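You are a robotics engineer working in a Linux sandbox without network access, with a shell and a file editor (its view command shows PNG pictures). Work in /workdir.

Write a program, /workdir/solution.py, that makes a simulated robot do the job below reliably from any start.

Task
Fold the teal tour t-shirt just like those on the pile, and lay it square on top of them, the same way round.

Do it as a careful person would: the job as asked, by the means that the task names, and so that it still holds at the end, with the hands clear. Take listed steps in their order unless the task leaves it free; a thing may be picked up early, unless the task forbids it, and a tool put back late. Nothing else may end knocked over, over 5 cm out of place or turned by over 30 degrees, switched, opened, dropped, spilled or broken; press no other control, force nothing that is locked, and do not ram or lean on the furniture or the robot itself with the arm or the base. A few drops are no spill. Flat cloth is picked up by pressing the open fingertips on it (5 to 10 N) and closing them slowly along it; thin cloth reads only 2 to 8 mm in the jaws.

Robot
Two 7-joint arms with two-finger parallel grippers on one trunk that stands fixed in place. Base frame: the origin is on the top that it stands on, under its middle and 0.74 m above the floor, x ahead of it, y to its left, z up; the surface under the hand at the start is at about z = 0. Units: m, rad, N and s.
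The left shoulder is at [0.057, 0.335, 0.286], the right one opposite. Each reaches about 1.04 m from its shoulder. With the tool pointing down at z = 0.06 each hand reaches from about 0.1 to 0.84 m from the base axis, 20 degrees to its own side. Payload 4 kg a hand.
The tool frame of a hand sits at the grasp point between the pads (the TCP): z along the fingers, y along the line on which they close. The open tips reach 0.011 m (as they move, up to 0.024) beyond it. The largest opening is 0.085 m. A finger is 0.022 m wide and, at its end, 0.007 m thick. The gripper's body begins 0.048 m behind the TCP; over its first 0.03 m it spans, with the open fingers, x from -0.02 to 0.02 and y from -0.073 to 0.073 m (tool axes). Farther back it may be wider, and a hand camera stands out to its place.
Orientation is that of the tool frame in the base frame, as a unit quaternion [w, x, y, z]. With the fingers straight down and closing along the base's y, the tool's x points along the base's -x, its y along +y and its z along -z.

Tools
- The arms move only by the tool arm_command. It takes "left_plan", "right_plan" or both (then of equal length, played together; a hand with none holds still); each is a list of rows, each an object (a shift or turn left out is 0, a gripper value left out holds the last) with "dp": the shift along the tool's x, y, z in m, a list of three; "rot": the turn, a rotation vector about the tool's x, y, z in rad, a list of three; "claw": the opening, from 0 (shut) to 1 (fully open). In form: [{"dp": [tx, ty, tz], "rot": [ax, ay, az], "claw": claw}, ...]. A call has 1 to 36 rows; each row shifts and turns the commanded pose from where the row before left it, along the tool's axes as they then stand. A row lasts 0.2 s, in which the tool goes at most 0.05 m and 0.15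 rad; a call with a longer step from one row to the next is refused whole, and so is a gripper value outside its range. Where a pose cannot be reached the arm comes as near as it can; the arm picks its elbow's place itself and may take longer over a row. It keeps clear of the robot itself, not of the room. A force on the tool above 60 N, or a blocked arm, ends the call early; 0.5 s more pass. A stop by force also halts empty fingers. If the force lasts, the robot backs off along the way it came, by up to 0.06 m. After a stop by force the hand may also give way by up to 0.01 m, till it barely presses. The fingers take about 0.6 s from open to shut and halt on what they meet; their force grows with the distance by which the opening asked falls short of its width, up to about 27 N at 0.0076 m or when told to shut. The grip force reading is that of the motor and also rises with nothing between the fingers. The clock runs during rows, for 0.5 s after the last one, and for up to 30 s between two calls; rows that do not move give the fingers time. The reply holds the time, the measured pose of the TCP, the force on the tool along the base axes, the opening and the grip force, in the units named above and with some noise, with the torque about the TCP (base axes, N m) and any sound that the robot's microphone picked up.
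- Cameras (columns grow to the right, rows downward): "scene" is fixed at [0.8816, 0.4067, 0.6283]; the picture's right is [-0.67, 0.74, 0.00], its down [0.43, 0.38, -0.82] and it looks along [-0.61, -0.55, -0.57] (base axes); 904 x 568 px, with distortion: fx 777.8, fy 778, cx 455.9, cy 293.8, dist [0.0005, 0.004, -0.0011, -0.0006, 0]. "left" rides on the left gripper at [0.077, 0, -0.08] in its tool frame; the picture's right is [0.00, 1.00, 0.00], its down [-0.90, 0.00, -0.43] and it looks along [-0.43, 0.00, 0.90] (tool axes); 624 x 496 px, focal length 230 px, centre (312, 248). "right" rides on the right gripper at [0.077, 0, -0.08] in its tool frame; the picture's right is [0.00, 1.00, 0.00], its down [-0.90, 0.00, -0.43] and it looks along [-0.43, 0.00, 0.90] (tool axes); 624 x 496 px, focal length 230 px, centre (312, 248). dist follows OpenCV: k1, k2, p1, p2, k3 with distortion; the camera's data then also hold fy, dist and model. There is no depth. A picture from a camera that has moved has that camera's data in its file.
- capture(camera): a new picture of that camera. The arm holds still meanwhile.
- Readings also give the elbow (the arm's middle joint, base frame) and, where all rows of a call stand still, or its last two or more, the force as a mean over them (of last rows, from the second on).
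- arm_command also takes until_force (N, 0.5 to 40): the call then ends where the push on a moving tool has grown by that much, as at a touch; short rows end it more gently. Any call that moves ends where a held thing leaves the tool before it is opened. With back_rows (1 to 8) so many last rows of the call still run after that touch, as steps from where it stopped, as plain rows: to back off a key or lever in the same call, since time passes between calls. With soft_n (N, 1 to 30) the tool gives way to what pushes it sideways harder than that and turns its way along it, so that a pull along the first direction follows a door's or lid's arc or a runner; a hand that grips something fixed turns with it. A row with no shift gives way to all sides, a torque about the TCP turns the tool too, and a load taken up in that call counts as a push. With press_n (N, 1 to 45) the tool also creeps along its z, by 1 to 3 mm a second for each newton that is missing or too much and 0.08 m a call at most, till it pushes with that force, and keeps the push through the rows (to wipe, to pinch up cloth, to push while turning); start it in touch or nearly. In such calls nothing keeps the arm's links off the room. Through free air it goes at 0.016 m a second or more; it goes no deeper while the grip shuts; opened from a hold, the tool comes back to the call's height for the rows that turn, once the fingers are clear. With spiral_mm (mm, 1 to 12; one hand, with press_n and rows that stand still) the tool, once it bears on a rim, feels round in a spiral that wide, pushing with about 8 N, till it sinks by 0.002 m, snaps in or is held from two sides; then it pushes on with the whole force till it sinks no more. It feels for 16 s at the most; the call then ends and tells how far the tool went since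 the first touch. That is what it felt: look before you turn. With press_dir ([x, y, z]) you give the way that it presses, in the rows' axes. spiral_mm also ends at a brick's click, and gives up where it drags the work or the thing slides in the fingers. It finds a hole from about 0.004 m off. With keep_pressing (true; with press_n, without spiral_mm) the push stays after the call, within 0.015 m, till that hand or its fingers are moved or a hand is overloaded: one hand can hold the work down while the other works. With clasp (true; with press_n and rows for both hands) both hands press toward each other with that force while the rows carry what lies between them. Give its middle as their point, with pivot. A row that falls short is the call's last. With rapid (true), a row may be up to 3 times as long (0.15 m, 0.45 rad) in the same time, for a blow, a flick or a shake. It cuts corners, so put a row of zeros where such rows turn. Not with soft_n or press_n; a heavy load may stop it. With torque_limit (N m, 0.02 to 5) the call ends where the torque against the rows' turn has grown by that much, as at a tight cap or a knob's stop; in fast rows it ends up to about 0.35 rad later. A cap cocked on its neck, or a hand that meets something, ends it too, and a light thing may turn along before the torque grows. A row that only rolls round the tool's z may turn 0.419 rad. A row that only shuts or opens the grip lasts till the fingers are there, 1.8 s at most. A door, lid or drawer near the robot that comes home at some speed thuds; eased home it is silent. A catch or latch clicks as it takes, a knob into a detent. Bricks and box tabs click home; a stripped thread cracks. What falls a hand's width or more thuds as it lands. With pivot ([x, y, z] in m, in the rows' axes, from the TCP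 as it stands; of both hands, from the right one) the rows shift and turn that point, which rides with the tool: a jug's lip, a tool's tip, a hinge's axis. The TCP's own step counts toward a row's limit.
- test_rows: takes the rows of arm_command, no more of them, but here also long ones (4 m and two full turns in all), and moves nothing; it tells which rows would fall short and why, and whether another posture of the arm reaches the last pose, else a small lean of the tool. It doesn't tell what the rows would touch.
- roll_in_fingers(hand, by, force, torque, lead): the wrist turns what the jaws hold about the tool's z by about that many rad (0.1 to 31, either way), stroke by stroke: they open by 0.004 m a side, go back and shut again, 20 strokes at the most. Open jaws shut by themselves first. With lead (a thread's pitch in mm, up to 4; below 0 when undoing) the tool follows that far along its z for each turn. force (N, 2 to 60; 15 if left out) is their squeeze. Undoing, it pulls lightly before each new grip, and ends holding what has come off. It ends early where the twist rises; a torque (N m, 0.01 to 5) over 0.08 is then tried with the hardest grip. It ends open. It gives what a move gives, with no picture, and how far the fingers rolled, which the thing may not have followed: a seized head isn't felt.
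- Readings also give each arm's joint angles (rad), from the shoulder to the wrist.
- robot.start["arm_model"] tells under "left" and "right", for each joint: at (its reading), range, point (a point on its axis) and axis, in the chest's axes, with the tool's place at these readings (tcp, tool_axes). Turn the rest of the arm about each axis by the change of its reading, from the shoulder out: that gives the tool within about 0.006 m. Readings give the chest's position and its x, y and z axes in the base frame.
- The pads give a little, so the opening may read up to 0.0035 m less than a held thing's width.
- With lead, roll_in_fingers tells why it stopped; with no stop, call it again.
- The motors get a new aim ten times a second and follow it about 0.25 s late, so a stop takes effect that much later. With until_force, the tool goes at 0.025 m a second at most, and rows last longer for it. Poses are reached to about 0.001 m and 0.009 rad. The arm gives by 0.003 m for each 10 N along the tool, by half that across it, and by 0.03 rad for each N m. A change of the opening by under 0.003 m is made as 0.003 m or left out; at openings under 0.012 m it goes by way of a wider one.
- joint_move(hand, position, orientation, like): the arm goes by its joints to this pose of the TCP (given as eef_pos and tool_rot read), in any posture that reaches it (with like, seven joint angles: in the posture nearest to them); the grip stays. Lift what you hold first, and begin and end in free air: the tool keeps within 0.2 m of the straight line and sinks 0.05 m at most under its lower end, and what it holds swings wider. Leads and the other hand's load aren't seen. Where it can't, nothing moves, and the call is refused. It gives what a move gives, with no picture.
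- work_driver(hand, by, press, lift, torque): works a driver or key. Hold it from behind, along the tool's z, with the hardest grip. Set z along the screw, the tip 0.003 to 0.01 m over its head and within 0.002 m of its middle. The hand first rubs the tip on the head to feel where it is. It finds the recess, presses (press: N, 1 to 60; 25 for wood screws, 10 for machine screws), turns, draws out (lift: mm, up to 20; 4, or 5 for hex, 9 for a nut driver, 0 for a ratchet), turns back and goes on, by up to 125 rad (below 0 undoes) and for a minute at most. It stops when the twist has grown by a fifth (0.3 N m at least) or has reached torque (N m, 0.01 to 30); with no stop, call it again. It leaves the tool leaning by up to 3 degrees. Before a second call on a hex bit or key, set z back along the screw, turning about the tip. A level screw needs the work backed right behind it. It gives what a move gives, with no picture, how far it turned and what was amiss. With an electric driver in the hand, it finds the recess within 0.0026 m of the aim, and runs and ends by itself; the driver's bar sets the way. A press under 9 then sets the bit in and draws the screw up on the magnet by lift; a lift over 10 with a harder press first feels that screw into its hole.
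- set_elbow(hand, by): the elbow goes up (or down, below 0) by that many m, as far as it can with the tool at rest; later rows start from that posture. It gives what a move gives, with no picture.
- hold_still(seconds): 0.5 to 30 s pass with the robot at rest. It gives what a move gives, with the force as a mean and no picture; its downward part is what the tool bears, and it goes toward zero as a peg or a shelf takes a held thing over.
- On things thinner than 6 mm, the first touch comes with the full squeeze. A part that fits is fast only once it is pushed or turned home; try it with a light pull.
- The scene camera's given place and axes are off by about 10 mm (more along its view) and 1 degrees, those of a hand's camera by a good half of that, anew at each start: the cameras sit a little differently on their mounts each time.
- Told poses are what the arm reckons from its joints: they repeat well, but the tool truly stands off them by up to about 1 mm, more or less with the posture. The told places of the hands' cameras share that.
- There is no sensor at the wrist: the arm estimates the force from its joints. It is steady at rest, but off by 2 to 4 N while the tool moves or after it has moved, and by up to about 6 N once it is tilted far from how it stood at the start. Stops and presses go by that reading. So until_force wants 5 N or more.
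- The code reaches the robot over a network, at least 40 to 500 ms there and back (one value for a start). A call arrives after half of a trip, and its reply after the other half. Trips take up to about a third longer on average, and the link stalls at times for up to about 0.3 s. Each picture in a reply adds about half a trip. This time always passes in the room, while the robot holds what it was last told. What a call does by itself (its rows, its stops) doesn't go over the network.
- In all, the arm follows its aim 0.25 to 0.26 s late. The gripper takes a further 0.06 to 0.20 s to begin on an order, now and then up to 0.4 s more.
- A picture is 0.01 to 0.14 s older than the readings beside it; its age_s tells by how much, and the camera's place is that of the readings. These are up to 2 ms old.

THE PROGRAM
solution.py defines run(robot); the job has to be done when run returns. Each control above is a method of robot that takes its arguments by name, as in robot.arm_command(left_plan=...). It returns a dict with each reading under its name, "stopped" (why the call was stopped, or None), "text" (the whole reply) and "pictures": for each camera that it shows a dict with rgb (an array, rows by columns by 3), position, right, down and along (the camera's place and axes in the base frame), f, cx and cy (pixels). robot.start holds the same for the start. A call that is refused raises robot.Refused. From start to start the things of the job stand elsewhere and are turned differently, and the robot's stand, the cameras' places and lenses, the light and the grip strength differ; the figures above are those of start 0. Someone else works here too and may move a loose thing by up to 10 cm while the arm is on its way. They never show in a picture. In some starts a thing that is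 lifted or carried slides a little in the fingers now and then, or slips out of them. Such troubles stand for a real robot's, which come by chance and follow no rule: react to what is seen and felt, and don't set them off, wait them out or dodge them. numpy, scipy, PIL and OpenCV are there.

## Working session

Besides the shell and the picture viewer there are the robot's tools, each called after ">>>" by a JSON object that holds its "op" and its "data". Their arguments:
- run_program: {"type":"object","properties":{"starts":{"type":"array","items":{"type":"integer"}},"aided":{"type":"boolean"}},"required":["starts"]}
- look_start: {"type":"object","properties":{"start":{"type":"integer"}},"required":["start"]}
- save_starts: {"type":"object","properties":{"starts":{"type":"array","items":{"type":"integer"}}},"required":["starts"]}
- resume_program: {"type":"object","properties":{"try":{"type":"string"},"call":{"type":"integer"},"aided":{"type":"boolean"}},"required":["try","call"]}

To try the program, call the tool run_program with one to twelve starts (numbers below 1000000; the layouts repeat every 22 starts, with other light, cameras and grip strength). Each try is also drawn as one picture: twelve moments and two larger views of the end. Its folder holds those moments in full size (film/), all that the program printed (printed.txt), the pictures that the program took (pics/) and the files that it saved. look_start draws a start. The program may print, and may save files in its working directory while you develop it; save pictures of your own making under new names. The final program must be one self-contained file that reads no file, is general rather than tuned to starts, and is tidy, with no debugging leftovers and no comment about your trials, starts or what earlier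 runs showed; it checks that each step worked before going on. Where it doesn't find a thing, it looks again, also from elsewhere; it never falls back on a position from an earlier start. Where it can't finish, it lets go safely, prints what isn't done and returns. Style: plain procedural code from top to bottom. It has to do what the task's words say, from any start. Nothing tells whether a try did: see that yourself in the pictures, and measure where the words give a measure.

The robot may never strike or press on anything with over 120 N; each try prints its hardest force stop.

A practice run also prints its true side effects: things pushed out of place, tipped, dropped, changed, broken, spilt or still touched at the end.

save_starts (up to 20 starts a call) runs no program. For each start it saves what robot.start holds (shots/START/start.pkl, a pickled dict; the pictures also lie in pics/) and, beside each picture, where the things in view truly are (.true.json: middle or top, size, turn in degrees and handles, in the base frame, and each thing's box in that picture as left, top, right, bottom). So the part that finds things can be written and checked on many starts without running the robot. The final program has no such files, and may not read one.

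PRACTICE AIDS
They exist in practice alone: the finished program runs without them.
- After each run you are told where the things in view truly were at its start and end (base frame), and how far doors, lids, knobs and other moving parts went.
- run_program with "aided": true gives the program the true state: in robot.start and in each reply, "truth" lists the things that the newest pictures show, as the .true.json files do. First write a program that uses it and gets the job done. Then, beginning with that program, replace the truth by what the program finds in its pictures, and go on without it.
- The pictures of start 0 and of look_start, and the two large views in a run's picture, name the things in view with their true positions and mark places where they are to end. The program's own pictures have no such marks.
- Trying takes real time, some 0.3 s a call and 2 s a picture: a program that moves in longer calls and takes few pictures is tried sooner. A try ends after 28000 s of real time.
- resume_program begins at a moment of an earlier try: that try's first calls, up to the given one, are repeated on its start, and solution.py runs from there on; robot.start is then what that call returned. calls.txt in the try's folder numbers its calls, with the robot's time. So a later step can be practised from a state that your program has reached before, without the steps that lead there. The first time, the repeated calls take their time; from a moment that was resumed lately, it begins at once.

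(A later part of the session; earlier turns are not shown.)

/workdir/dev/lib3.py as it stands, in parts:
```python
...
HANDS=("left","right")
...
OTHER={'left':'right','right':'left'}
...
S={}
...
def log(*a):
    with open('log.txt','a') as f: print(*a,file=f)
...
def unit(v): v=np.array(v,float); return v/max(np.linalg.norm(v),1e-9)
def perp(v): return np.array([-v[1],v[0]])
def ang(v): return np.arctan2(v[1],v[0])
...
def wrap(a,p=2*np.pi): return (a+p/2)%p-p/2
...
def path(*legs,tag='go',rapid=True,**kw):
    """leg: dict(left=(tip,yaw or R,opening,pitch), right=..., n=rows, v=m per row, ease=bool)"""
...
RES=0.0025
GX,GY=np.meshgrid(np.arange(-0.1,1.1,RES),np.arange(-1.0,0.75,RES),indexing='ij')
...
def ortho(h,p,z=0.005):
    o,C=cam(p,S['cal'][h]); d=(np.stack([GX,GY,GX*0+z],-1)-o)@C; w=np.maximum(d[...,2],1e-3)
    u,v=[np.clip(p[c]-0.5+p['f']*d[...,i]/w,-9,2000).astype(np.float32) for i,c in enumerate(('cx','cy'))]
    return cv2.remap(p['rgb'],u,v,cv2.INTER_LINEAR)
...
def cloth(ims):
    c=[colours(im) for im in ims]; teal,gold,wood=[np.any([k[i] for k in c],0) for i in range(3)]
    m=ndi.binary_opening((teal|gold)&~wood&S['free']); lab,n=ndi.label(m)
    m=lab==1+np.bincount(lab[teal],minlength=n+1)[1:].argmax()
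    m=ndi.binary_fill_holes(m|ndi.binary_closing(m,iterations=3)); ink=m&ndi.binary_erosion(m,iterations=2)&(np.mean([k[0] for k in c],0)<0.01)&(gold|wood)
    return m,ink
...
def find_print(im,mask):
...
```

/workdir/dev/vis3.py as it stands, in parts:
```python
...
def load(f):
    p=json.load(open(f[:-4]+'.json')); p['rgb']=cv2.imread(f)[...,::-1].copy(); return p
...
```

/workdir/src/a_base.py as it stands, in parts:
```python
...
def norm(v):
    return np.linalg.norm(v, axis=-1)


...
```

View /workdir/pics/s.png

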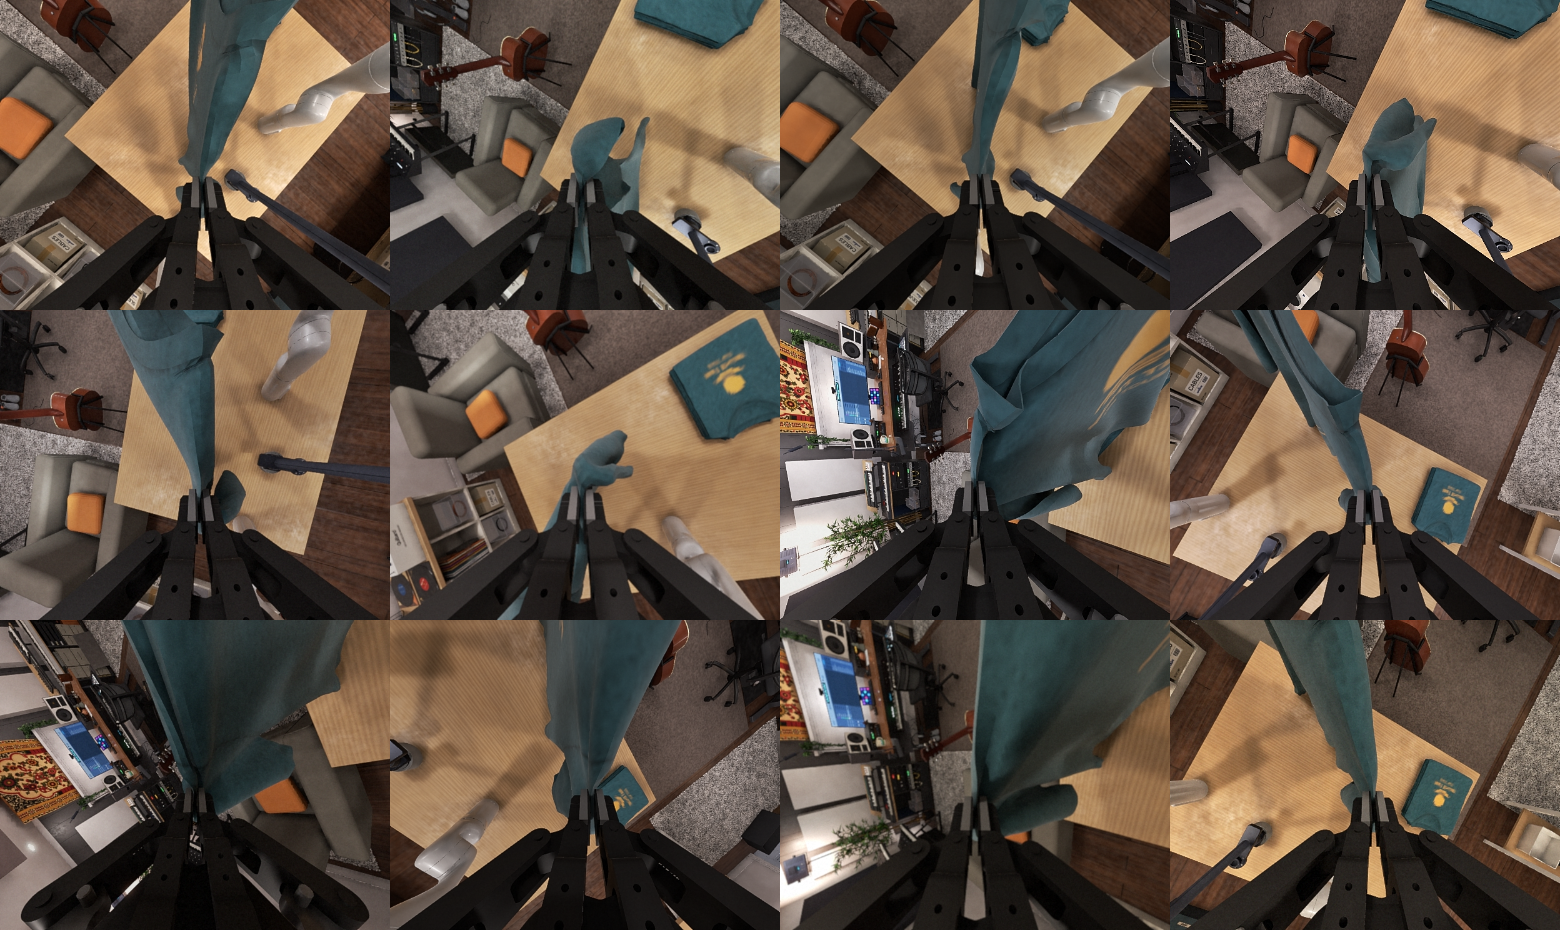

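```bash
cd /workdir; cat > dev/m4.py <<'E'
import sys,glob,pickle,re; sys.path.insert(0,'dev')
from lib3 import *
S['free']=(GY>-0.545)&(GX<0.79)&(GY<0.4)&(GX>0.08)
for k,f in ((43,'05'),(65,'05'),(153,'05'),(219,'07')):
    D=pickle.load(open(f'runs/014_start{k}/look{f}_jap.pkl','rb')); S['cal']=D['cal']; ims=[ortho(h,D['pics'][h],0.02) for h in HANDS]; mask,ink=cloth(ims); F=find_print(ims[1],mask)
    L=open(f'runs/014_start{k}/log.txt').read().split('FRAME jap')[0]; l=[x for x in L.split('\n') if x.startswith('lay')][-1]; A,B=[np.array(eval(x))[:2] for x in re.findall(r'[lr] (\[.*?\])',l)]
    d=unit(A-B); n=perp(d); n*=np.sign(n@(G[mask].mean(0)-A)); P=G[mask]-B; U,V=P@n,P@d; sun=F[0]+0.172*F[1]-B; w=np.linalg.norm(A-B)
    print(k,'w %.3f'%w,'sun s %.3f along %.3f'%(sun@n,sun@d),'rot %.1f'%np.degrees(wrap(ang(F[1])-ang(d),np.pi)),'edges',[(round(U[abs(V-t*w)<0.01].min(),3),round(U[abs(V-t*w)<0.01].max(),3)) for t in(0.1,0.3,0.5,0.7,0.9)],'ends',[(round(V[abs(U-t)<0.01].min(),3),round(V[abs(U-t)<0.01].max()-w,3)) for t in(0.03,0.14,0.23)])
R=[]
for f in sorted(glob.glob('runs/01[34]_*/look*_end.pkl')):
    D=pickle.load(open(f,'rb')); S['cal']=D['cal']; h=list(D['pics'])[0]; im=ortho(h,D['pics'][h]); mask,ink=cloth([im]); pts=G[mask]; o=D['tips'][OTHER[h]][:2]; a=D['tips'][h][:2]+[0.1,0]
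    pts=pts[(pts-o)@unit(a-o)>0]; dd=np.linalg.norm(pts-o,axis=1); t=pts[dd.argmax()]; C=np.array(D['T']['own_corners'])[:,:2]; dh=np.linalg.norm(C[:2]-t,axis=1).min(); du=np.linalg.norm(C[2:]-t,axis=1).min()
    held=np.linalg.norm(np.array(D['T']['own_corners'])-D['tips'][OTHER[h]],axis=1); held='hem' if held[:2].min()<0.06 else 'slv' if held[2:].min()<0.06 else 'oth'
    R.append((held,'hem' if dh<0.07 else 'tip' if du<0.04 else 'top',[int((dd>dd.max()-r).sum()*RES**2/r*1000) for r in(0.03,0.05,0.08,0.12)],int(ink[mask].sum()),f[5:]))
for r in sorted(R): print(*r)
E
python3 dev/m4.py 2>&1 | sed 's/np.float64//g' | cut -c1-260 | awk 'NR<=4 || $1!="oth"'
```

```text
43 w 0.234 sun s 0.128 along 0.132 rot -0.5 edges [((-0.021), (0.247)), ((-0.019), (0.245)), ((-0.017), (0.244)), ((-0.016), (0.243)), ((-0.012), (0.24))] ends [((-0.068), (0.02)), ((-0.073), (0.023)), ((-0.068), (0.025))]
65 w 0.232 sun s 0.123 along 0.129 rot -4.5 edges [((-0.02), (0.238)), ((-0.017), (0.239)), ((-0.013), (0.234)), ((-0.021), (0.229)), ((-0.021), (0.223))] ends [((-0.032), (0.024)), ((-0.058), (0.04)), ((-0.027), (-0.017))]
153 w 0.222 sun s 0.128 along 0.132 rot -2.2 edges [((-0.014), (0.22)), ((-0.014), (0.22)), ((-0.013), (0.219)), ((-0.018), (0.215)), ((-0.02), (0.209))] ends [((-0.051), (0.022)), ((-0.07), (0.03)), ((-0.014), (-0.153))]
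219 w 0.246 sun s 0.132 along 0.126 rot 0.4 edges [((-0.021), (0.248)), ((-0.019), (0.244)), ((-0.004), (0.236)), ((-0.011), (0.226)), ((-0.012), (0.216))] ends [((-0.029), (0.024)), ((-0.019), (0.032)), ((-0.021), (-0.062))]
hem tip [49, 90, 140, 171] 334 013_start197/look02_end.pkl
hem tip [60, 90, 138, 181] 811 014_start153/look02_end.pkl
hem tip [71, 111, 141, 162] 0 014_start263/look02_end.pkl
hem tip [74, 102, 122, 134] 0 014_start21/look05_end.pkl
hem tip [85, 93, 105, 115] 0 014_start109/look02_end.pkl
hem tip [92, 118, 137, 150] 0 014_start65/look02_end.pkl
hem tip [182, 211, 223, 228] 1536 014_start131/look02_end.pkl
hem top [38, 62, 93, 138] 0 014_start219/look02_end.pkl
hem top [41, 74, 96, 111] 262 014_start175/look02_end.pkl
hem top [49, 71, 95, 119] 116 013_start65/look02_end.pkl
hem top [62, 80, 99, 118] 0 013_start219/look02_end.pkl
hem top [66, 90, 111, 124] 1068 013_start109/look02_end.pkl
hem top [71, 89, 107, 121] 873 013_start153/look02_end.pkl
hem top [75, 129, 185, 218] 0 014_start197/look02_end.pkl
hem top [84, 101, 117, 132] 232 013_start131/look02_end.pkl
hem top [86, 98, 118, 158] 644 013_start87/look02_end.pkl
hem top [93, 123, 145, 174] 1186 014_start241/look02_end.pkl
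hem top [95, 116, 137, 156] 0 013_start175/look02_end.pkl
hem top [95, 123, 140, 149] 0 014_start131/look04_end.pkl
hem top [103, 117, 124, 129] 123 013_start43/look02_end.pkl
hem top [110, 127, 138, 153] 1146 013_start263/look02_end.pkl
hem top [111, 138, 157, 173] 447 014_start43/look02_end.pkl
hem top [114, 128, 139, 146] 929 014_start87/look02_end.pkl
hem top [126, 163, 186, 193] 877 013_start241/look02_end.pkl
hem top [148, 173, 200, 217] 563 014_start21/look02_end.pkl
slv hem [32, 40, 52, 77] 0 014_start197/look04_end.pkl
slv hem [33, 45, 59, 78] 0 014_start263/look07_end.pkl
slv hem [34, 53, 82, 121] 53 014_start175/look04_end.pkl
slv hem [41, 56, 75, 100] 0 014_start109/look03_end.pkl
slv hem [41, 58, 78, 99] 0 014_start219/look04_end.pkl
slv hem [44, 54, 68, 95] 0 014_start21/look04_end.pkl
slv hem [46, 55, 67, 81] 0 014_start241/look04_end.pkl
slv hem [54, 68, 77, 83] 1 014_start131/look03_end.pkl
```

```bash
cd /workdir; ls; ls src dev; cat src/a_base.py; cat src/d_plan.py
```

```text
dev
pics
runs
shots
solution.py
src
start0
dev:
cal.pkl
cal.py
col.py
colr.py
e1.py
e2.py
e3.py
e4.py
e5.py
e6.py
e7.py
fit.py
fit2.py
kin.py
lay.py
lib0.py
lib1.py
lib2.py
lib3.py
m1.py
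m2.py
m3.py
m4.py
mock5.py
mockrun.py
ortho.py
plan_t.py
sheet.py
tab.py
tab2.py
tops.py
v1.py
vis3.py
world.pkl

src:
a_base.py
d_plan.py
"""Fold a crumpled t-shirt and lay it on the pile of folded ones.

1. Survey: calibrate the hand cameras, find the table's edges and the pile.
2. Spread: hang the shirt from a corner, take the end that hangs lowest with the
   other hand and lay it down between both, until the collar lies open.
3. Halve: lift it by the shoulders and lay it down with the hem folded under.
4. Stack: lift it along one side's fold line and lay it on the pile so that both
   sides fold under.

Places on the shirt are (u, v): u across from the middle, v down from the collar.
A frame is (middle of the collar, direction from the collar to the hem).
"""
import itertools

import cv2
import numpy as np
from scipy import ndimage as ndi
from scipy.optimize import least_squares
from scipy.spatial.transform import Rotation

HANDS = ("left", "right")
SIDE = {"left": 1, "right": -1}
OTHER = {"left": "right", "right": "left"}
BASE = {"left": np.array([0.06, 0.33]), "right": np.array([0.06, -0.33])}
MAST = np.zeros(2)
SHOULDER_Z, UPPER_ARM, FOREARM, HAND = 0.286, 0.4208, 0.3143, 0.334
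TIP = 0.024                     # from the TCP to the ends of the shut fingers
JAW = 0.085

SHIRT_LENGTH = 0.665
COLLAR_U = 0.077
SHOULDER_SLOPE = 0.47
SUN_V = 0.172                   # middle of the round print
HOLD_U, HOLD_V = 0.2, 0.08      # where the shoulders are held
LOOP = 0.04                     # cloth used up by the bend of a fold

RES = 0.0025
CORNER = np.array([-0.2, -1.0])
GRID = np.stack(np.meshgrid(np.arange(-0.2, 1.1, RES), np.arange(-1.0, 0.75, RES), indexing="ij"), -1)

S = {}                          # the robot, its last reply and what has been found


class Mishap(Exception):
    """A step did not work; the shirt has to be put down and looked at again."""


# ---------------------------------------------------------------- geometry

def turn(v):
    return Rotation.from_rotvec(v).as_matrix()


def norm(v):
    return np.linalg.norm(v, axis=-1)


def unit(v):
    return v / np.maximum(norm(v), 1e-9)[..., None]


def perp(v):
    return np.stack([-v[..., 1], v[..., 0]], -1)


def dot(a, b):
    return (a * b).sum(-1)


def angle(v):
    return np.arctan2(v[..., 1], v[..., 0])


def heading(a):
    return np.stack([np.cos(a), np.sin(a)], -1)


def wrap(a, period=2 * np.pi):
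    return (a + period / 2) % period - period / 2


def eased(n):
    u = np.arange(1, n + 1) / n
    return u - np.sin(2 * np.pi * u) / (2 * np.pi)


def place(frame, u, v):
    return frame[0] + u * perp(frame[1]) + v * frame[1]


def within(frame, p):
    return dot(p - frame[0], perp(frame[1])), dot(p - frame[0], frame[1])


def off_segment(a, b, p):
    t = np.clip(dot(p - a, b - a) / np.maximum(dot(b - a, b - a), 1e-9), 0, 1)
    return norm(a + t[..., None] * (b - a) - p)


# ---------------------------------------------------------------- where there is room

def on_table(p):
    normals, offsets = S["table"]
    return (offsets - p @ normals.T).min(-1)


def off_pile(p):
    u, v = within(S["pile"], p)
    q = np.stack([abs(u) - S["width"] / 2, abs(v - S["length"] / 2) - S["length"] / 2], -1)
    return norm(np.maximum(q, 0)) + np.minimum(q.max(-1), 0)


def off_robot(p):
    posts = np.min([norm(p - c) for c in (MAST, *BASE.values())], 0) - 0.05
    return np.minimum(posts, p[..., 0] + 0.02)


def room(p):
    return np.minimum(np.minimum(on_table(p), off_pile(p)), off_robot(p))


def reach(hand, p, near=0.17, far=0.71):
    """Margin by which a hand can work at p."""
    base, r = BASE[hand], norm(p - BASE[hand])
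    return np.min([r - near, far - r, p[..., 0] - 0.02, norm(p - MAST) - 0.14, off_segment(base, p, MAST) - 0.11,
                   off_segment(base, p, BASE[OTHER[hand]]) - 0.17], 0)


def apart(left, right):
    """Margin by which the two arms stay clear of each other."""
    a, b = BASE["left"], BASE["right"]
    crossed = ((dot(perp(left - a), right - a) * dot(perp(left - a), b - a) < 0)
               & (dot(perp(right - b), left - b) * dot(perp(right - b), a - b) < 0))
    return np.minimum(off_segment(a, left, right), off_segment(b, right, left)) - 0.15 - crossed


def both(left, right, near=0.17, far=0.71):
    return np.min([reach("left", left, near, far), reach("right", right, near, far), apart(left, right)], 0)


def best_site(margins_of):
    """The frame whose margins (a list of arrays, in metres) are best, and about the least of them."""
    def score(x):
        margins = np.array(margins_of((x[:, :2], heading(x[:, 2]))))
        return -0.012 * np.log(np.exp(np.minimum(-margins / 0.012, 200)).sum(0))

    def lattice(*axes):
        return np.stack(np.meshgrid(*axes), -1).reshape(-1, 3)

    x = lattice(np.arange(0.0, 0.85, 0.035), np.arange(-0.65, 0.65, 0.035), np.radians(np.arange(0, 360, 10)))
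    x = x[on_table(x[:, :2]) > -0.1]
    steps = np.linspace(-1, 1, 7)
    x = (x[score(x).argsort()[-5:], None] + lattice(0.025 * steps, 0.025 * steps, 0.12 * steps)).reshape(-1, 3)
    s = score(x)
    return (x[s.argmax(), :2], heading(x[s.argmax(), 2])), s.max()


def hang_site(hand):
    """Where the low end of a shirt hung from this hand is laid, and the way the hand then goes."""
    def margins(f):
        ends = [place(f, u, v) for u, v in ((0, 0), (0.08, 0.08), (-0.08, 0.08), (0, 0.16))]
        pairs = [{hand: place(f, 0, 0.44), OTHER[hand]: p} for p in ends]
        return ([room(p) - 0.05 for p in ends] + [reach(OTHER[hand], p) for p in ends]
                + [apart(p["left"], p["right"]) - 0.05 for p in pairs]
                + [reach(hand, f[0], 0.33, 0.82), reach(hand, place(f, 0, 0.2), 0.26, 0.9),
                   reach(hand, place(f, 0, 0.44), 0.22, 0.9), on_table(place(f, 0, 0.3)) - 0.06,
                   on_table(place(f, 0, 0.44)) - 0.02, off_robot(place(f, 0, 0.33)) - 0.1])
    return best_site(margins)


def spread_site(sleeve_hand):
    """Where a shirt held by a sleeve and the opposite hem corner is laid: the frame has its
    origin between the hands and points to the side where the cloth lies."""
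    found = []
    for side in (1, -1):
        def margins(f):
            def at(x, y):       # x from the sleeve hand towards the other one
                return place(f, side * SIDE[sleeve_hand] * (0.365 - x), y)

            def pair(y):
                return place(f, side * 0.365, y), place(f, -side * 0.365, y)

            def hold(a, b):
                return np.maximum(both(a, b), both(b, a))

            edge = ((0.03, 0.2), (0.08, 0.33), (0.2, 0.42), (0.35, 0.44), (0.02, 0.03))
            return ([room(at(*p)) - 0.02 for p in edge]
                    + [hold(at(0.05, 0.19), at(0.34, 0.42)), hold(at(0.03, 0.03), at(0.22, 0.31)),
                       both(*pair(0), far=0.95), both(*pair(0.15), far=0.95), both(*pair(0.42), 0.17, 0.95) + 0.03,
                       on_table(at(0.3, 0)), on_table(at(0.55, 0)) + 0.03, on_table(at(0.73, 0)) + 0.1,
                       on_table(at(0.54, 0.42)) + 0.06, off_robot(at(0.54, 0.42)) + 0.06,
                       off_robot(at(0.45, 0.3)), off_robot(at(0.55, 0.12)), off_pile(at(0.3, 0.2)) + 0.03,
                       0.12 + 0.15 * np.minimum(off_pile(at(0.6, 0.2)), 0.1)])
        found.append((*best_site(margins), side))
    return max(found, key=lambda site: site[1])


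def halve_site(side):
    """Where the shirt is folded in half, if the left hand holds the shoulder at u = side * HOLD_U."""
    half, length = S["width"] / 2, S["length"]

    def margins(f):
        def pair(v):
            return place(f, side * HOLD_U, v), place(f, -side * HOLD_U, v)

        foot, neck = place(f, half, length - 0.02), place(f, half, 0.12)
        flaps = [place(f, u, v) for u in (0.23, -0.23) for v in (0.08, 0.22, length)]
        return ([both(foot, neck), room(foot) - 0.04, room(neck) - 0.04,
                 both(*pair(HOLD_V), 0.2, 0.9), both(*pair(length + 0.04), 0.18, 0.95)]
                + [room(place(f, u, v)) for u in (half, 0, -half) for v in (0.02, 0.18, length)]
                + [np.min([on_table(p) + 0.08, off_pile(p) + 0.06, off_robot(p) + 0.01], 0) for p in flaps])
    return best_site(margins)
```

```bash
cd /workdir; cat dev/lib3.py
```

```text
import time, pickle, itertools
import numpy as np, cv2
from scipy import ndimage as ndi
from scipy.optimize import least_squares
from scipy.spatial.transform import Rotation as Rot
HANDS=("left","right")
SH={'left':np.array([0.06,0.33]),'right':np.array([0.06,-0.33])}
SIDE={'left':1,'right':-1}
OTHER={'left':'right','right':'left'}
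TIP=0.024
S={}
class Dropped(Exception): pass
def log(*a):
    with open('log.txt','a') as f: print(*a,file=f)
def rv(v): return Rot.from_rotvec(v).as_matrix()
def unit(v): v=np.array(v,float); return v/max(np.linalg.norm(v),1e-9)
def perp(v): return np.array([-v[1],v[0]])
def ang(v): return np.arctan2(v[1],v[0])
def vec(a): return np.array([np.cos(a),np.sin(a)])
def wrap(a,p=2*np.pi): return (a+p/2)%p-p/2
def azim(h,p): return ang(np.array(p[:2])-SH[h])
def aim(h,p,yaw,pitch=None):
    a=azim(h,p); r=np.linalg.norm(np.array(p[:2])-SH[h])
    if pitch is None:
        t=np.linspace(-0.6,1.7,231); wr=r-0.334*np.sin(t); wz=p[2]+0.334*np.cos(t)-0.286; d=np.hypot(wr,wz)
        e=np.arccos(np.clip((0.3143**2+d*d-0.4208**2)/(2*0.3143*d),-1,1))
        q6=np.arctan2(wz,wr)-e+np.pi/2-t
        c=0.02*abs(t)+np.maximum(d-0.705,0)+np.maximum(0.27-d,0)+np.maximum(0.14-wr,0)*0.5+0.2*np.maximum(q6-1.9,0)
        pitch=t[c.argmin()]
    return rv(pitch*np.array([np.sin(a),-np.cos(a),0]))@rv([0,0,yaw])@np.diag([1.0,-1.0,-1.0])
def pose(h):
    r=S['r']; q=r[h+'_tool_rot']; R=Rot.from_quat([q[1],q[2],q[3],q[0]]).as_matrix()
    return np.array(r[h+'_eef_pos'],float)+TIP*R[:,2],R
def tip(h): return pose(h)[0]
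def gap(h): return S['r'][h+'_finger_gap']
def begin(robot):
    S.update(robot=robot,r=robot.start,t0=time.time(),T=None,yaw={'left':0,'right':0},cal={h:np.zeros(6) for h in HANDS},k=0); note(robot.start,'start')
def note(r,tag=''):
    t=[x for x in r.get('truth',[]) if 'teal' in x['name']]
    if t: S['T']=t[0]
    if 'left_eef_pos' in r:
        S['r']=r
        log(tag,'wall %.0f'%(time.time()-S['t0']),'t',r.get('time'),(r.get('stopped') or '')[:70],*['| %s %s F%s g%.4f'%(h[0],np.round(tip(h),3).tolist(),np.round(r[h+'_contact_force']).astype(int).tolist(),r[h+'_finger_gap']) for h in HANDS])
        log('     Q',*[np.round(r[h+'_joint angles'],2).tolist() for h in HANDS])
        if t: log('     T',t[0]['own_corners'],t[0]['neck'],t[0]['lies_open'],t[0]['top_z'])
    return r
def path(*legs,tag='go',rapid=True,**kw):
    """leg: dict(left=(tip,yaw or R,opening,pitch), right=..., n=rows, v=m per row, ease=bool)"""
    hs=[h for h in HANDS if any(h in l for l in legs)]
    cur={h:pose(h) for h in hs}; plans={h:[] for h in hs}; f=3 if rapid else 1
    for l in legs:
        g={}
        for h in hs:
            v=tuple(l.get(h,()))+(None,)*4
            p=cur[h][0] if v[0] is None else np.array(v[0],float)
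            if v[1] is not None and np.ndim(v[1])==0: S['yaw'][h]=v[1]
            R=v[1] if np.ndim(v[1])==2 else cur[h][1] if v[0] is None and v[1] is None else aim(h,p,S['yaw'][h],v[3])
            g[h]=(p,R,v[2])
        w={h:Rot.from_matrix(cur[h][1].T@g[h][1]).as_rotvec() for h in hs}
        k=max([l.get('n',1)]+[int(np.ceil(max(np.linalg.norm(g[h][0]-cur[h][0])/l.get('v',0.045*f),np.linalg.norm(w[h])/(0.145*f)))) for h in hs])
        for h in hs:
            p,R=cur[h]
            for i in range(1,k+1):
                q,Q=cur[h][0]+(g[h][0]-cur[h][0])*i/k,cur[h][1]@rv(w[h]*i/k)
                row={'dp':[float(v) for v in R.T@(q-p-TIP*(Q-R)[:,2])],'rot':[float(v) for v in Rot.from_matrix(R.T@Q).as_rotvec()]}
                if g[h][2] is not None: row['claw']=float(g[h][2]/0.085)
                plans[h].append(row); p,R=q,Q
            cur[h]=(p,R)
    for i in range(0,len(plans[hs[0]]),36):
        r=note(S['robot'].arm_command(**{h+'_plan':plans[h][i:i+36] for h in hs},**({'rapid':True} if rapid else {}),**kw),tag+'/%d'%len(plans[hs[0]][i:i+36]))
        if r['stopped'] and 'left the tool' in r['stopped']: raise Dropped(r['stopped'])
        if r['stopped']: break
    err=max(np.linalg.norm(tip(h)-cur[h][0]) for h in hs)
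    if err>0.008 and 'until_force' not in kw and 'press_n' not in kw: log('     ERR %.3f'%err,r['text'][:200])
    return r
def snap(c):
    r=S['robot'].capture(camera=c); note(r); return r['pictures'][c]
def cam(p,m):
    C=np.stack([p['right'],p['down'],p['along']],1); return p['position']+C@m[:3],C@rv(m[3:])
def features(p):
    g=cv2.createCLAHE(3,(6,6)).apply(cv2.cvtColor(p['rgb'],cv2.COLOR_RGB2GRAY))
    m=np.full(g.shape,255,np.uint8); m[int(p['cy'])+40:]=0
    k,d=cv2.SIFT_create(1500,contrastThreshold=0.02,enable_precise_upscale=True).detectAndCompute(g,m)
    uv=np.array([q.pt for q in k]); return np.c_[(uv-[p['cx']-0.5,p['cy']-0.5])/p['f'],np.ones(len(uv))],d
def calibrate(views):
    F=[features(p) for h,p in views]; pairs=[]
    for i,j in itertools.combinations(range(len(views)),2):
        if np.linalg.norm(np.subtract(views[i][1]['position'],views[j][1]['position']))<0.05: continue
        m=[(a.queryIdx,a.trainIdx) for a,b in cv2.BFMatcher().knnMatch(F[i][1],F[j][1],2) if a.distance<0.75*b.distance]
        if len(m)>3: m=np.array(m); pairs.append([i,j,F[i][0][m[:,0]],F[j][0][m[:,1]]])
    def errs(x):
        c=[cam(p,x[:6] if h=='left' else x[6:]) for h,p in views]; out=[]
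        for i,j,a,b in pairs:
            t=c[j][0]-c[i][0]; A=a@c[i][1].T; B=b@c[j][1].T; na=np.cross(t,A); nb=np.cross(B,t)
            out.append(230*(na*B).sum(1)/np.sqrt(((na@c[j][1])[:,:2]**2).sum(1)+((nb@c[i][1])[:,:2]**2).sum(1)))
        return out
    x=np.zeros(12); sig=np.tile([0.005]*3+[0.01]*3,2)
    for gate,sc in((14,3),(4,1),(1.5,0.4)):
        for q,e in zip(pairs,errs(x)): k=abs(e)<gate; q[2],q[3]=q[2][k],q[3][k]
        x=least_squares(lambda x:np.concatenate(errs(x)+[0.5*x/sig]),x,x_scale=sig,loss='cauchy',f_scale=sc).x
    return {'left':x[:6],'right':x[6:]}
RES=0.0025
GX,GY=np.meshgrid(np.arange(-0.1,1.1,RES),np.arange(-1.0,0.75,RES),indexing='ij')
G0=np.array([-0.1,-1.0]); G=np.stack([GX,GY],-1)
def ortho(h,p,z=0.005):
    o,C=cam(p,S['cal'][h]); d=(np.stack([GX,GY,GX*0+z],-1)-o)@C; w=np.maximum(d[...,2],1e-3)
    u,v=[np.clip(p[c]-0.5+p['f']*d[...,i]/w,-9,2000).astype(np.float32) for i,c in enumerate(('cx','cy'))]
    return cv2.remap(p['rgb'],u,v,cv2.INTER_LINEAR)
def colours(im):
    f=cv2.GaussianBlur(im,(0,0),0.7).astype(float)+1
    ref=np.median(f[S['free']&(f[...,0]>1.25*f[...,2])&(f[...,0]>70)],0); r,g,b=np.moveaxis(np.log(f/ref),-1,0)
    teal=(r-g<-0.42)&(r-b<-0.7)&(g>-1.9); teal=ndi.binary_opening(teal); teal|=ndi.binary_dilation(teal,iterations=2)&(r-b<-0.4)&(r-g<-0.22)
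    gold=(g-b>0.2)&(r-b>0.2)&(g>-0.15)
    return teal,gold,(abs(r-b)<0.4)&(abs(r-g)<0.2)&(g>-1.1)&~gold
def cloth(ims):
    c=[colours(im) for im in ims]; teal,gold,wood=[np.any([k[i] for k in c],0) for i in range(3)]
    m=ndi.binary_opening((teal|gold)&~wood&S['free']); lab,n=ndi.label(m)
    m=lab==1+np.bincount(lab[teal],minlength=n+1)[1:].argmax()
    m=ndi.binary_fill_holes(m|ndi.binary_closing(m,iterations=3)); ink=m&ndi.binary_erosion(m,iterations=2)&(np.mean([k[0] for k in c],0)<0.01)&(gold|wood)
    return m,ink
def draw(im,name,marks=()):
    v=im.copy(); px=lambda P:(int((P[1]-G0[1])/RES+0.5),int((P[0]-G0[0])/RES+0.5))
    for P in S['T']['own_corners']+[S['T']['neck']]: cv2.circle(v,px(P),2,(255,0,0),-1)
    for P in marks: cv2.circle(v,px(P),3,(255,255,255),1)
    S['k']+=1; cv2.imwrite('top%02d_%s.png'%(S['k'],name),v[60:380,170:590][::-1,::-1,::-1])
def look(name,hs=HANDS,at=None):
    at=at or {h:[0.36,-0.05+SIDE[h]*0.2,0.5] for h in HANDS}
    path({h:(np.r_[tip(h)[:2],max(0.17,tip(h)[2])],S['yaw'][h],0.085) for h in hs},tag='up')
    travel({h:(np.array(at[h]),0,aim(h,at[h],0,0.15)) for h in hs})
    pics={h:snap(h) for h in hs}; ims=[ortho(h,pics[h]) for h in hs]; S['mask'],S['ink']=cloth(ims); S['im']=ims[-1]; S['pts']=G[S['mask']]
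    pickle.dump(dict(pics=pics,cal=S['cal'],T=S['T'],tips={h:tip(h) for h in HANDS}),open('look%02d_%s.pkl'%(S['k']+1,name),'wb'))
def survey():
    views=[(h,S['r']['pictures'][h]) for h in HANDS]
    for x,y,z,yaw,pitch in((0.45,0.22,0.38,1.5,0.1),(0.5,0.17,0.3,-0.9,0.2),(0.3,0.24,0.6,0,0.45),(0.42,0.2,0.52,0,0.2)):
        at={h:np.array([x,SIDE[h]*y-0.05,z]) for h in HANDS}
        travel({h:(at[h],-SIDE[h]*yaw,aim(h,at[h],-SIDE[h]*yaw,pitch)) for h in HANDS}); views+=[(h,snap(h)) for h in HANDS]
    S['cal']=calibrate(views); log('cal',S['cal']); return views
NECK_U=np.linspace(-0.07,0.07,15); NECK=np.c_[NECK_U,0.021*(1-(abs(NECK_U)/0.077)**2.6)]
RUN=np.arange(0.008,0.14,0.012)
def find_collar(mask,near=None):
    sd=(ndi.distance_transform_edt(~mask)-ndi.distance_transform_edt(mask)); sd=ndi.gaussian_filter(sd-0.5*np.sign(sd),0.8)*RES
    at=lambda P: ndi.map_coordinates(sd,np.moveaxis((P-G0)/RES,-1,0),order=1,mode='nearest')
    c=max(cv2.findContours(mask.astype(np.uint8),cv2.RETR_EXTERNAL,cv2.CHAIN_APPROX_NONE)[0],key=len)[:,0,::-1]*RES+G0
    def misfit(x):
        x=np.atleast_2d(x); d=np.stack([np.cos(x[:,2]),np.sin(x[:,2])],-1)[:,None]; l=np.stack([-d[...,1],d[...,0]],-1); o=x[:,None,:2]
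        parts=[o+NECK[:,:1]*x[:,5,None,None]*l+NECK[:,1:]*d]
        for s,a in ((1,x[:,3]),(-1,x[:,4])):
            a=a[:,None,None]; parts.append(o+s*(0.077*x[:,5,None,None]+RUN[:,None]*np.cos(a))*l+RUN[:,None]*np.sin(a)*d)
        e=at(np.concatenate(parts,1)); inside=at(o+np.array([-0.05,0,0.05])[:,None]*l+0.07*d)
        return np.c_[e*np.r_[np.full(15,1.5),np.tile(np.linspace(1,0.5,len(RUN)),2)],np.maximum(inside+0.03,0),0.02*(x[:,3:5]-0.47),0.08*(x[:,5]-1)]
    i=np.arange(len(c)); X=[]
    for k in range(46,74,4):
        a,b=c,c[(i+k)%len(c)]; ok=abs(np.linalg.norm(a-b,axis=1)-0.155)<0.012; t=np.arctan2(*(b-a).T[::-1])
        for s in (1,-1): X.append(np.c_[(a+b)/2,t+s*np.pi/2,np.tile([0.47,0.47,1],(len(c),1))][ok])
    X=np.vstack(X); s=(np.minimum(abs(misfit(X)),0.012)**2).sum(1); out=[]
    if near is not None: s+=np.maximum(np.linalg.norm(X[:,:2]-near,axis=1)-0.05,0)
    for _ in range(1 if near is not None else 4):
        x=X[s.argmin()]; s[np.linalg.norm(X[:,:2]-x[:2],axis=1)<0.03]=9
        r=least_squares(lambda x:misfit(x)[0],x,loss='soft_l1',f_scale=0.004,x_scale=[.01,.01,.1,.1,.1,.1],max_nfev=25); out.append((np.sqrt(np.mean(r.fun**2)),r.x))
    return min(out,key=lambda t:t[0])
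def find_print(im,mask):
    inner=ndi.binary_erosion(mask,iterations=3); red=im[...,0].astype(float); base=np.median(red[inner])
    w=np.clip((red-base*1.5)/(np.percentile(red[inner],99.3)-base*1.5+1e-6),0,1)*inner*(im[...,0]>0.9*im[...,2])
    disc=np.hypot(*np.mgrid[-12:13,-12:13])<=11; s=cv2.filter2D(w,-1,disc/disc.sum())
    if s.max()<0.6: return None
    c=G[np.unravel_index(s.argmax(),s.shape)]
    for _ in range(3): k=(np.linalg.norm(G-c,axis=-1)<0.034)&(w>0.5); c=G[k].mean(0)
    r=np.linalg.norm(G-c,axis=-1); k=(r>0.04)&(r<0.135)&(w>0.1)
    if w[k].sum()<40: return None
    P=G[k]-c; a=ang(w[k]@P); A=a+np.radians(np.arange(-10,10.1,0.5))
    sharp=[(ndi.gaussian_filter1d(np.histogram(P@vec(t),140,(0,0.14),weights=w[k])[0],2)**2).sum() for t in A]
    a=(a+A[np.argmax(sharp)])/2
    return c-0.172*vec(a),vec(a)
def ext(g): return 0.024-(0.057-np.sqrt(0.057**2-(g/2-0.0063)**2))
def pinch(spots,w=0.04,z0=0.0,turn={},least=0.002):
    """spots: hand -> (xy, closing direction)"""
    R={}; P={}; close=len(spots)==2 and np.linalg.norm(spots['left'][0]-spots['right'][0])<0.3
    for h,(p,c) in spots.items():
        a0=azim(h,p); p=np.array([p[0],p[1],z0]); a=a0+wrap(ang(c)+np.pi/2-a0+turn.get(h,0)/2,np.pi)-turn.get(h,0)/2
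        Q=aim(h,p,a)
        S['yaw'][h]=a; R[h]=Q; P[h]=p+[0,0,abs(Q[2,1])*w/2+abs(Q[2,0])*0.008]
    at=lambda h,g,dz: P[h]+R[h][:,2]*(TIP-ext(g))+[0,0,dz]
    hs=list(spots)
    for attempt in range(3):
        if not attempt: travel({h:(at(h,w,0.15),S['yaw'][h],R[h]) for h in hs})
        path({**{h:(at(h,w,0.03),R[h],w) for h in hs},'n':2},{**{h:(at(h,w,0.012),R[h]) for h in hs},'n':1+2*attempt},tag='over')
        n=4 if attempt else 7
        path({**{h:(at(h,w,-0.001*attempt),R[h]) for h in hs},'n':2},*[{h:(at(h,w*(1-i/n),0.001*i/n-0.001*attempt),R[h]@rv([0,0,0 if attempt else 0.015*(-1)**i]),w*(1-i/n)) for h in hs} for i in range(1,n+1)],{'n':1},rapid=False,tag='pinch')
        hs=[h for h in hs if gap(h)<least]
        if not hs: return True
        w=0.05
    return False
def let_go(hs,w=0.04,back=None):
    b=np.r_[back if back is not None else [0,0],0]
    path({h:(tip(h)+[0,0,0.002],pose(h)[1],w) for h in hs},{**{h:(tip(h)+[0,0,0.006],pose(h)[1]) for h in hs},'n':2},{**{h:(tip(h)+[0,0,0.05]+b,pose(h)[1]) for h in hs},'n':2},tag='open')
def smooth(n): u=np.arange(1,n+1)/n; return u-np.sin(2*np.pi*u)/(2*np.pi)
def dip(h,anchor,d,L,run=0.36,drag=False):
    p=tip(h); a=np.r_[anchor,L+0.06]; d=np.r_[d,0]; y0=S['yaw'][h]; top=np.r_[p[:2],0.4]
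    path({h:(top,),'v':0.08},*[{h:(top+(a-top)*[u,u,min(1,1.8*u)],y0+(azim(h,a)-y0)*u)} for u in smooth(13)],tag='raise')
    if drag: return path(*[{h:(a+s*d-[0,0,z],),'v':0.05} for s,z in((0.03,0.05),(0.11,0.15),(0.34,0.2),(0.48,0.33))],tag='dip')
    path({h:(a+0.03*d-[0,0,0.05],),'v':0.04},{h:(a+0.12*d-[0,0,0.12],),'v':0.05},{h:(a+run*d-[0,0,run+0.02],),'v':0.06},tag='dip')
def line(c,a,w,z,dy,y0):
    return {h:(np.r_[c+SIDE[h]*w/2*vec(a),z],y0[h]+dy[h]) for h in HANDS}
def hands():
    A,B=tip('left'),tip('right'); return (A+B)[:2]/2,ang(A-B),np.linalg.norm((A-B)[:2]),(A+B)[2]/2
def hoist(n,z,peel,w1=None):
    c,a,w,z0=hands(); y0=dict(S['yaw']); zero={h:0 for h in HANDS}; w1=w1 or w
    path(*[line(c+n*peel*u,a,w+(w1-w)*min(1,2*u),z0+(z-z0)*u,zero,y0) for u in smooth(max(6,int(z/0.055)))],tag='hoist')
def stretch(most,force=6):
    c,a,w,z=hands()
    path({**{h:(tip(h)+np.r_[SIDE[h]*vec(a)*most/2,0],pose(h)[1]) for h in HANDS},'v':0.02},rapid=False,until_force=force,tag='stretch')
    log('     WIDTH %.3f'%hands()[2]); return hands()[2]-0.008
def lay(end,a1,n,C,W=None,lead=0.0,w1=None,z1=0.012,twist=None,drag=0.02,shots=False):
    c,a,w,z=hands(); y0=dict(S['yaw']); da=wrap(a1-a); w1=w1 or w; dy={h:da+(twist or {}).get(h,0) for h in HANDS}
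    s0=C+drag if W is None else 2*W+0.012-C
    pts=[(s0+0.01,C+0.01),(s0-0.05,C-0.04),(0.01,z1+0.012),(0,z1)] if W is None else [(s0-lead-0.01,C+lead+0.01),(W+0.015,C-(W+0.015-s0)),(0.01,z1+0.012),(0,z1)]
    c1=end+n*pts[0][0]; zt=pts[0][1]+0.03
    path(*[line(c+(c1-c)*u,a+da*u,w+(w1-w)*u,z+(zt-z)*u,{h:dy[h]*u for h in HANDS},y0) for u in smooth(14)],tag='carry')
    if shots: [snap(k) for k in('left','right','scene')]
    path(*[{**line(end+n*s,a+da,w1,zz,dy,y0),'v':0.042} for s,zz in pts],tag='lay')
    let_go(HANDS,back=-0.02*n)
def posture(h,p,R,yaw):
    w=np.array(p)-0.334*R[:,2]-np.r_[SH[h],0.286]; a=ang(w); r=np.hypot(*w[:2]); d=np.clip(np.hypot(r,w[2]),0.25,0.73)
    q2=np.arctan2(r,w[2])-np.arccos((0.4208**2+d*d-0.3143**2)/(2*0.4208*d)); q4=np.pi-np.arccos((0.4208**2+0.3143**2-d*d)/(2*0.4208*0.3143))
    return [float(v) for v in(-SIDE[h]*a,q2,0,q4,0,np.pi-q2-q4-np.arctan2(R[:2,2]@vec(a),-R[2,2]),-SIDE[h]*wrap(yaw-a))]
def jump(h,p,yaw,pitch=None,R=None):
    R=aim(h,p,yaw,pitch) if R is None else R; q=Rot.from_matrix(R).as_quat(); like=posture(h,p,R,yaw)
    try: note(S['robot'].joint_move(hand=h,position=[float(v) for v in p-TIP*R[:,2]],orientation=[float(q[3]),*map(float,q[:3])],like=like),'jump'); log('     L',np.round(like,2).tolist())
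    except S['robot'].Refused as e: log('REFUSED',h,p,yaw,str(e)[:300]); return False
    S['yaw'][h]=yaw; return True

def travel(goals):
    todo=list(goals)
    for _ in range(2): todo=[h for h in todo if not jump(h,goals[h][0],goals[h][1],R=goals[h][2])]
    if todo: path({h:(goals[h][0],goals[h][2]) for h in todo},tag='travel')
    for h in todo: S['yaw'][h]=goals[h][1]
```

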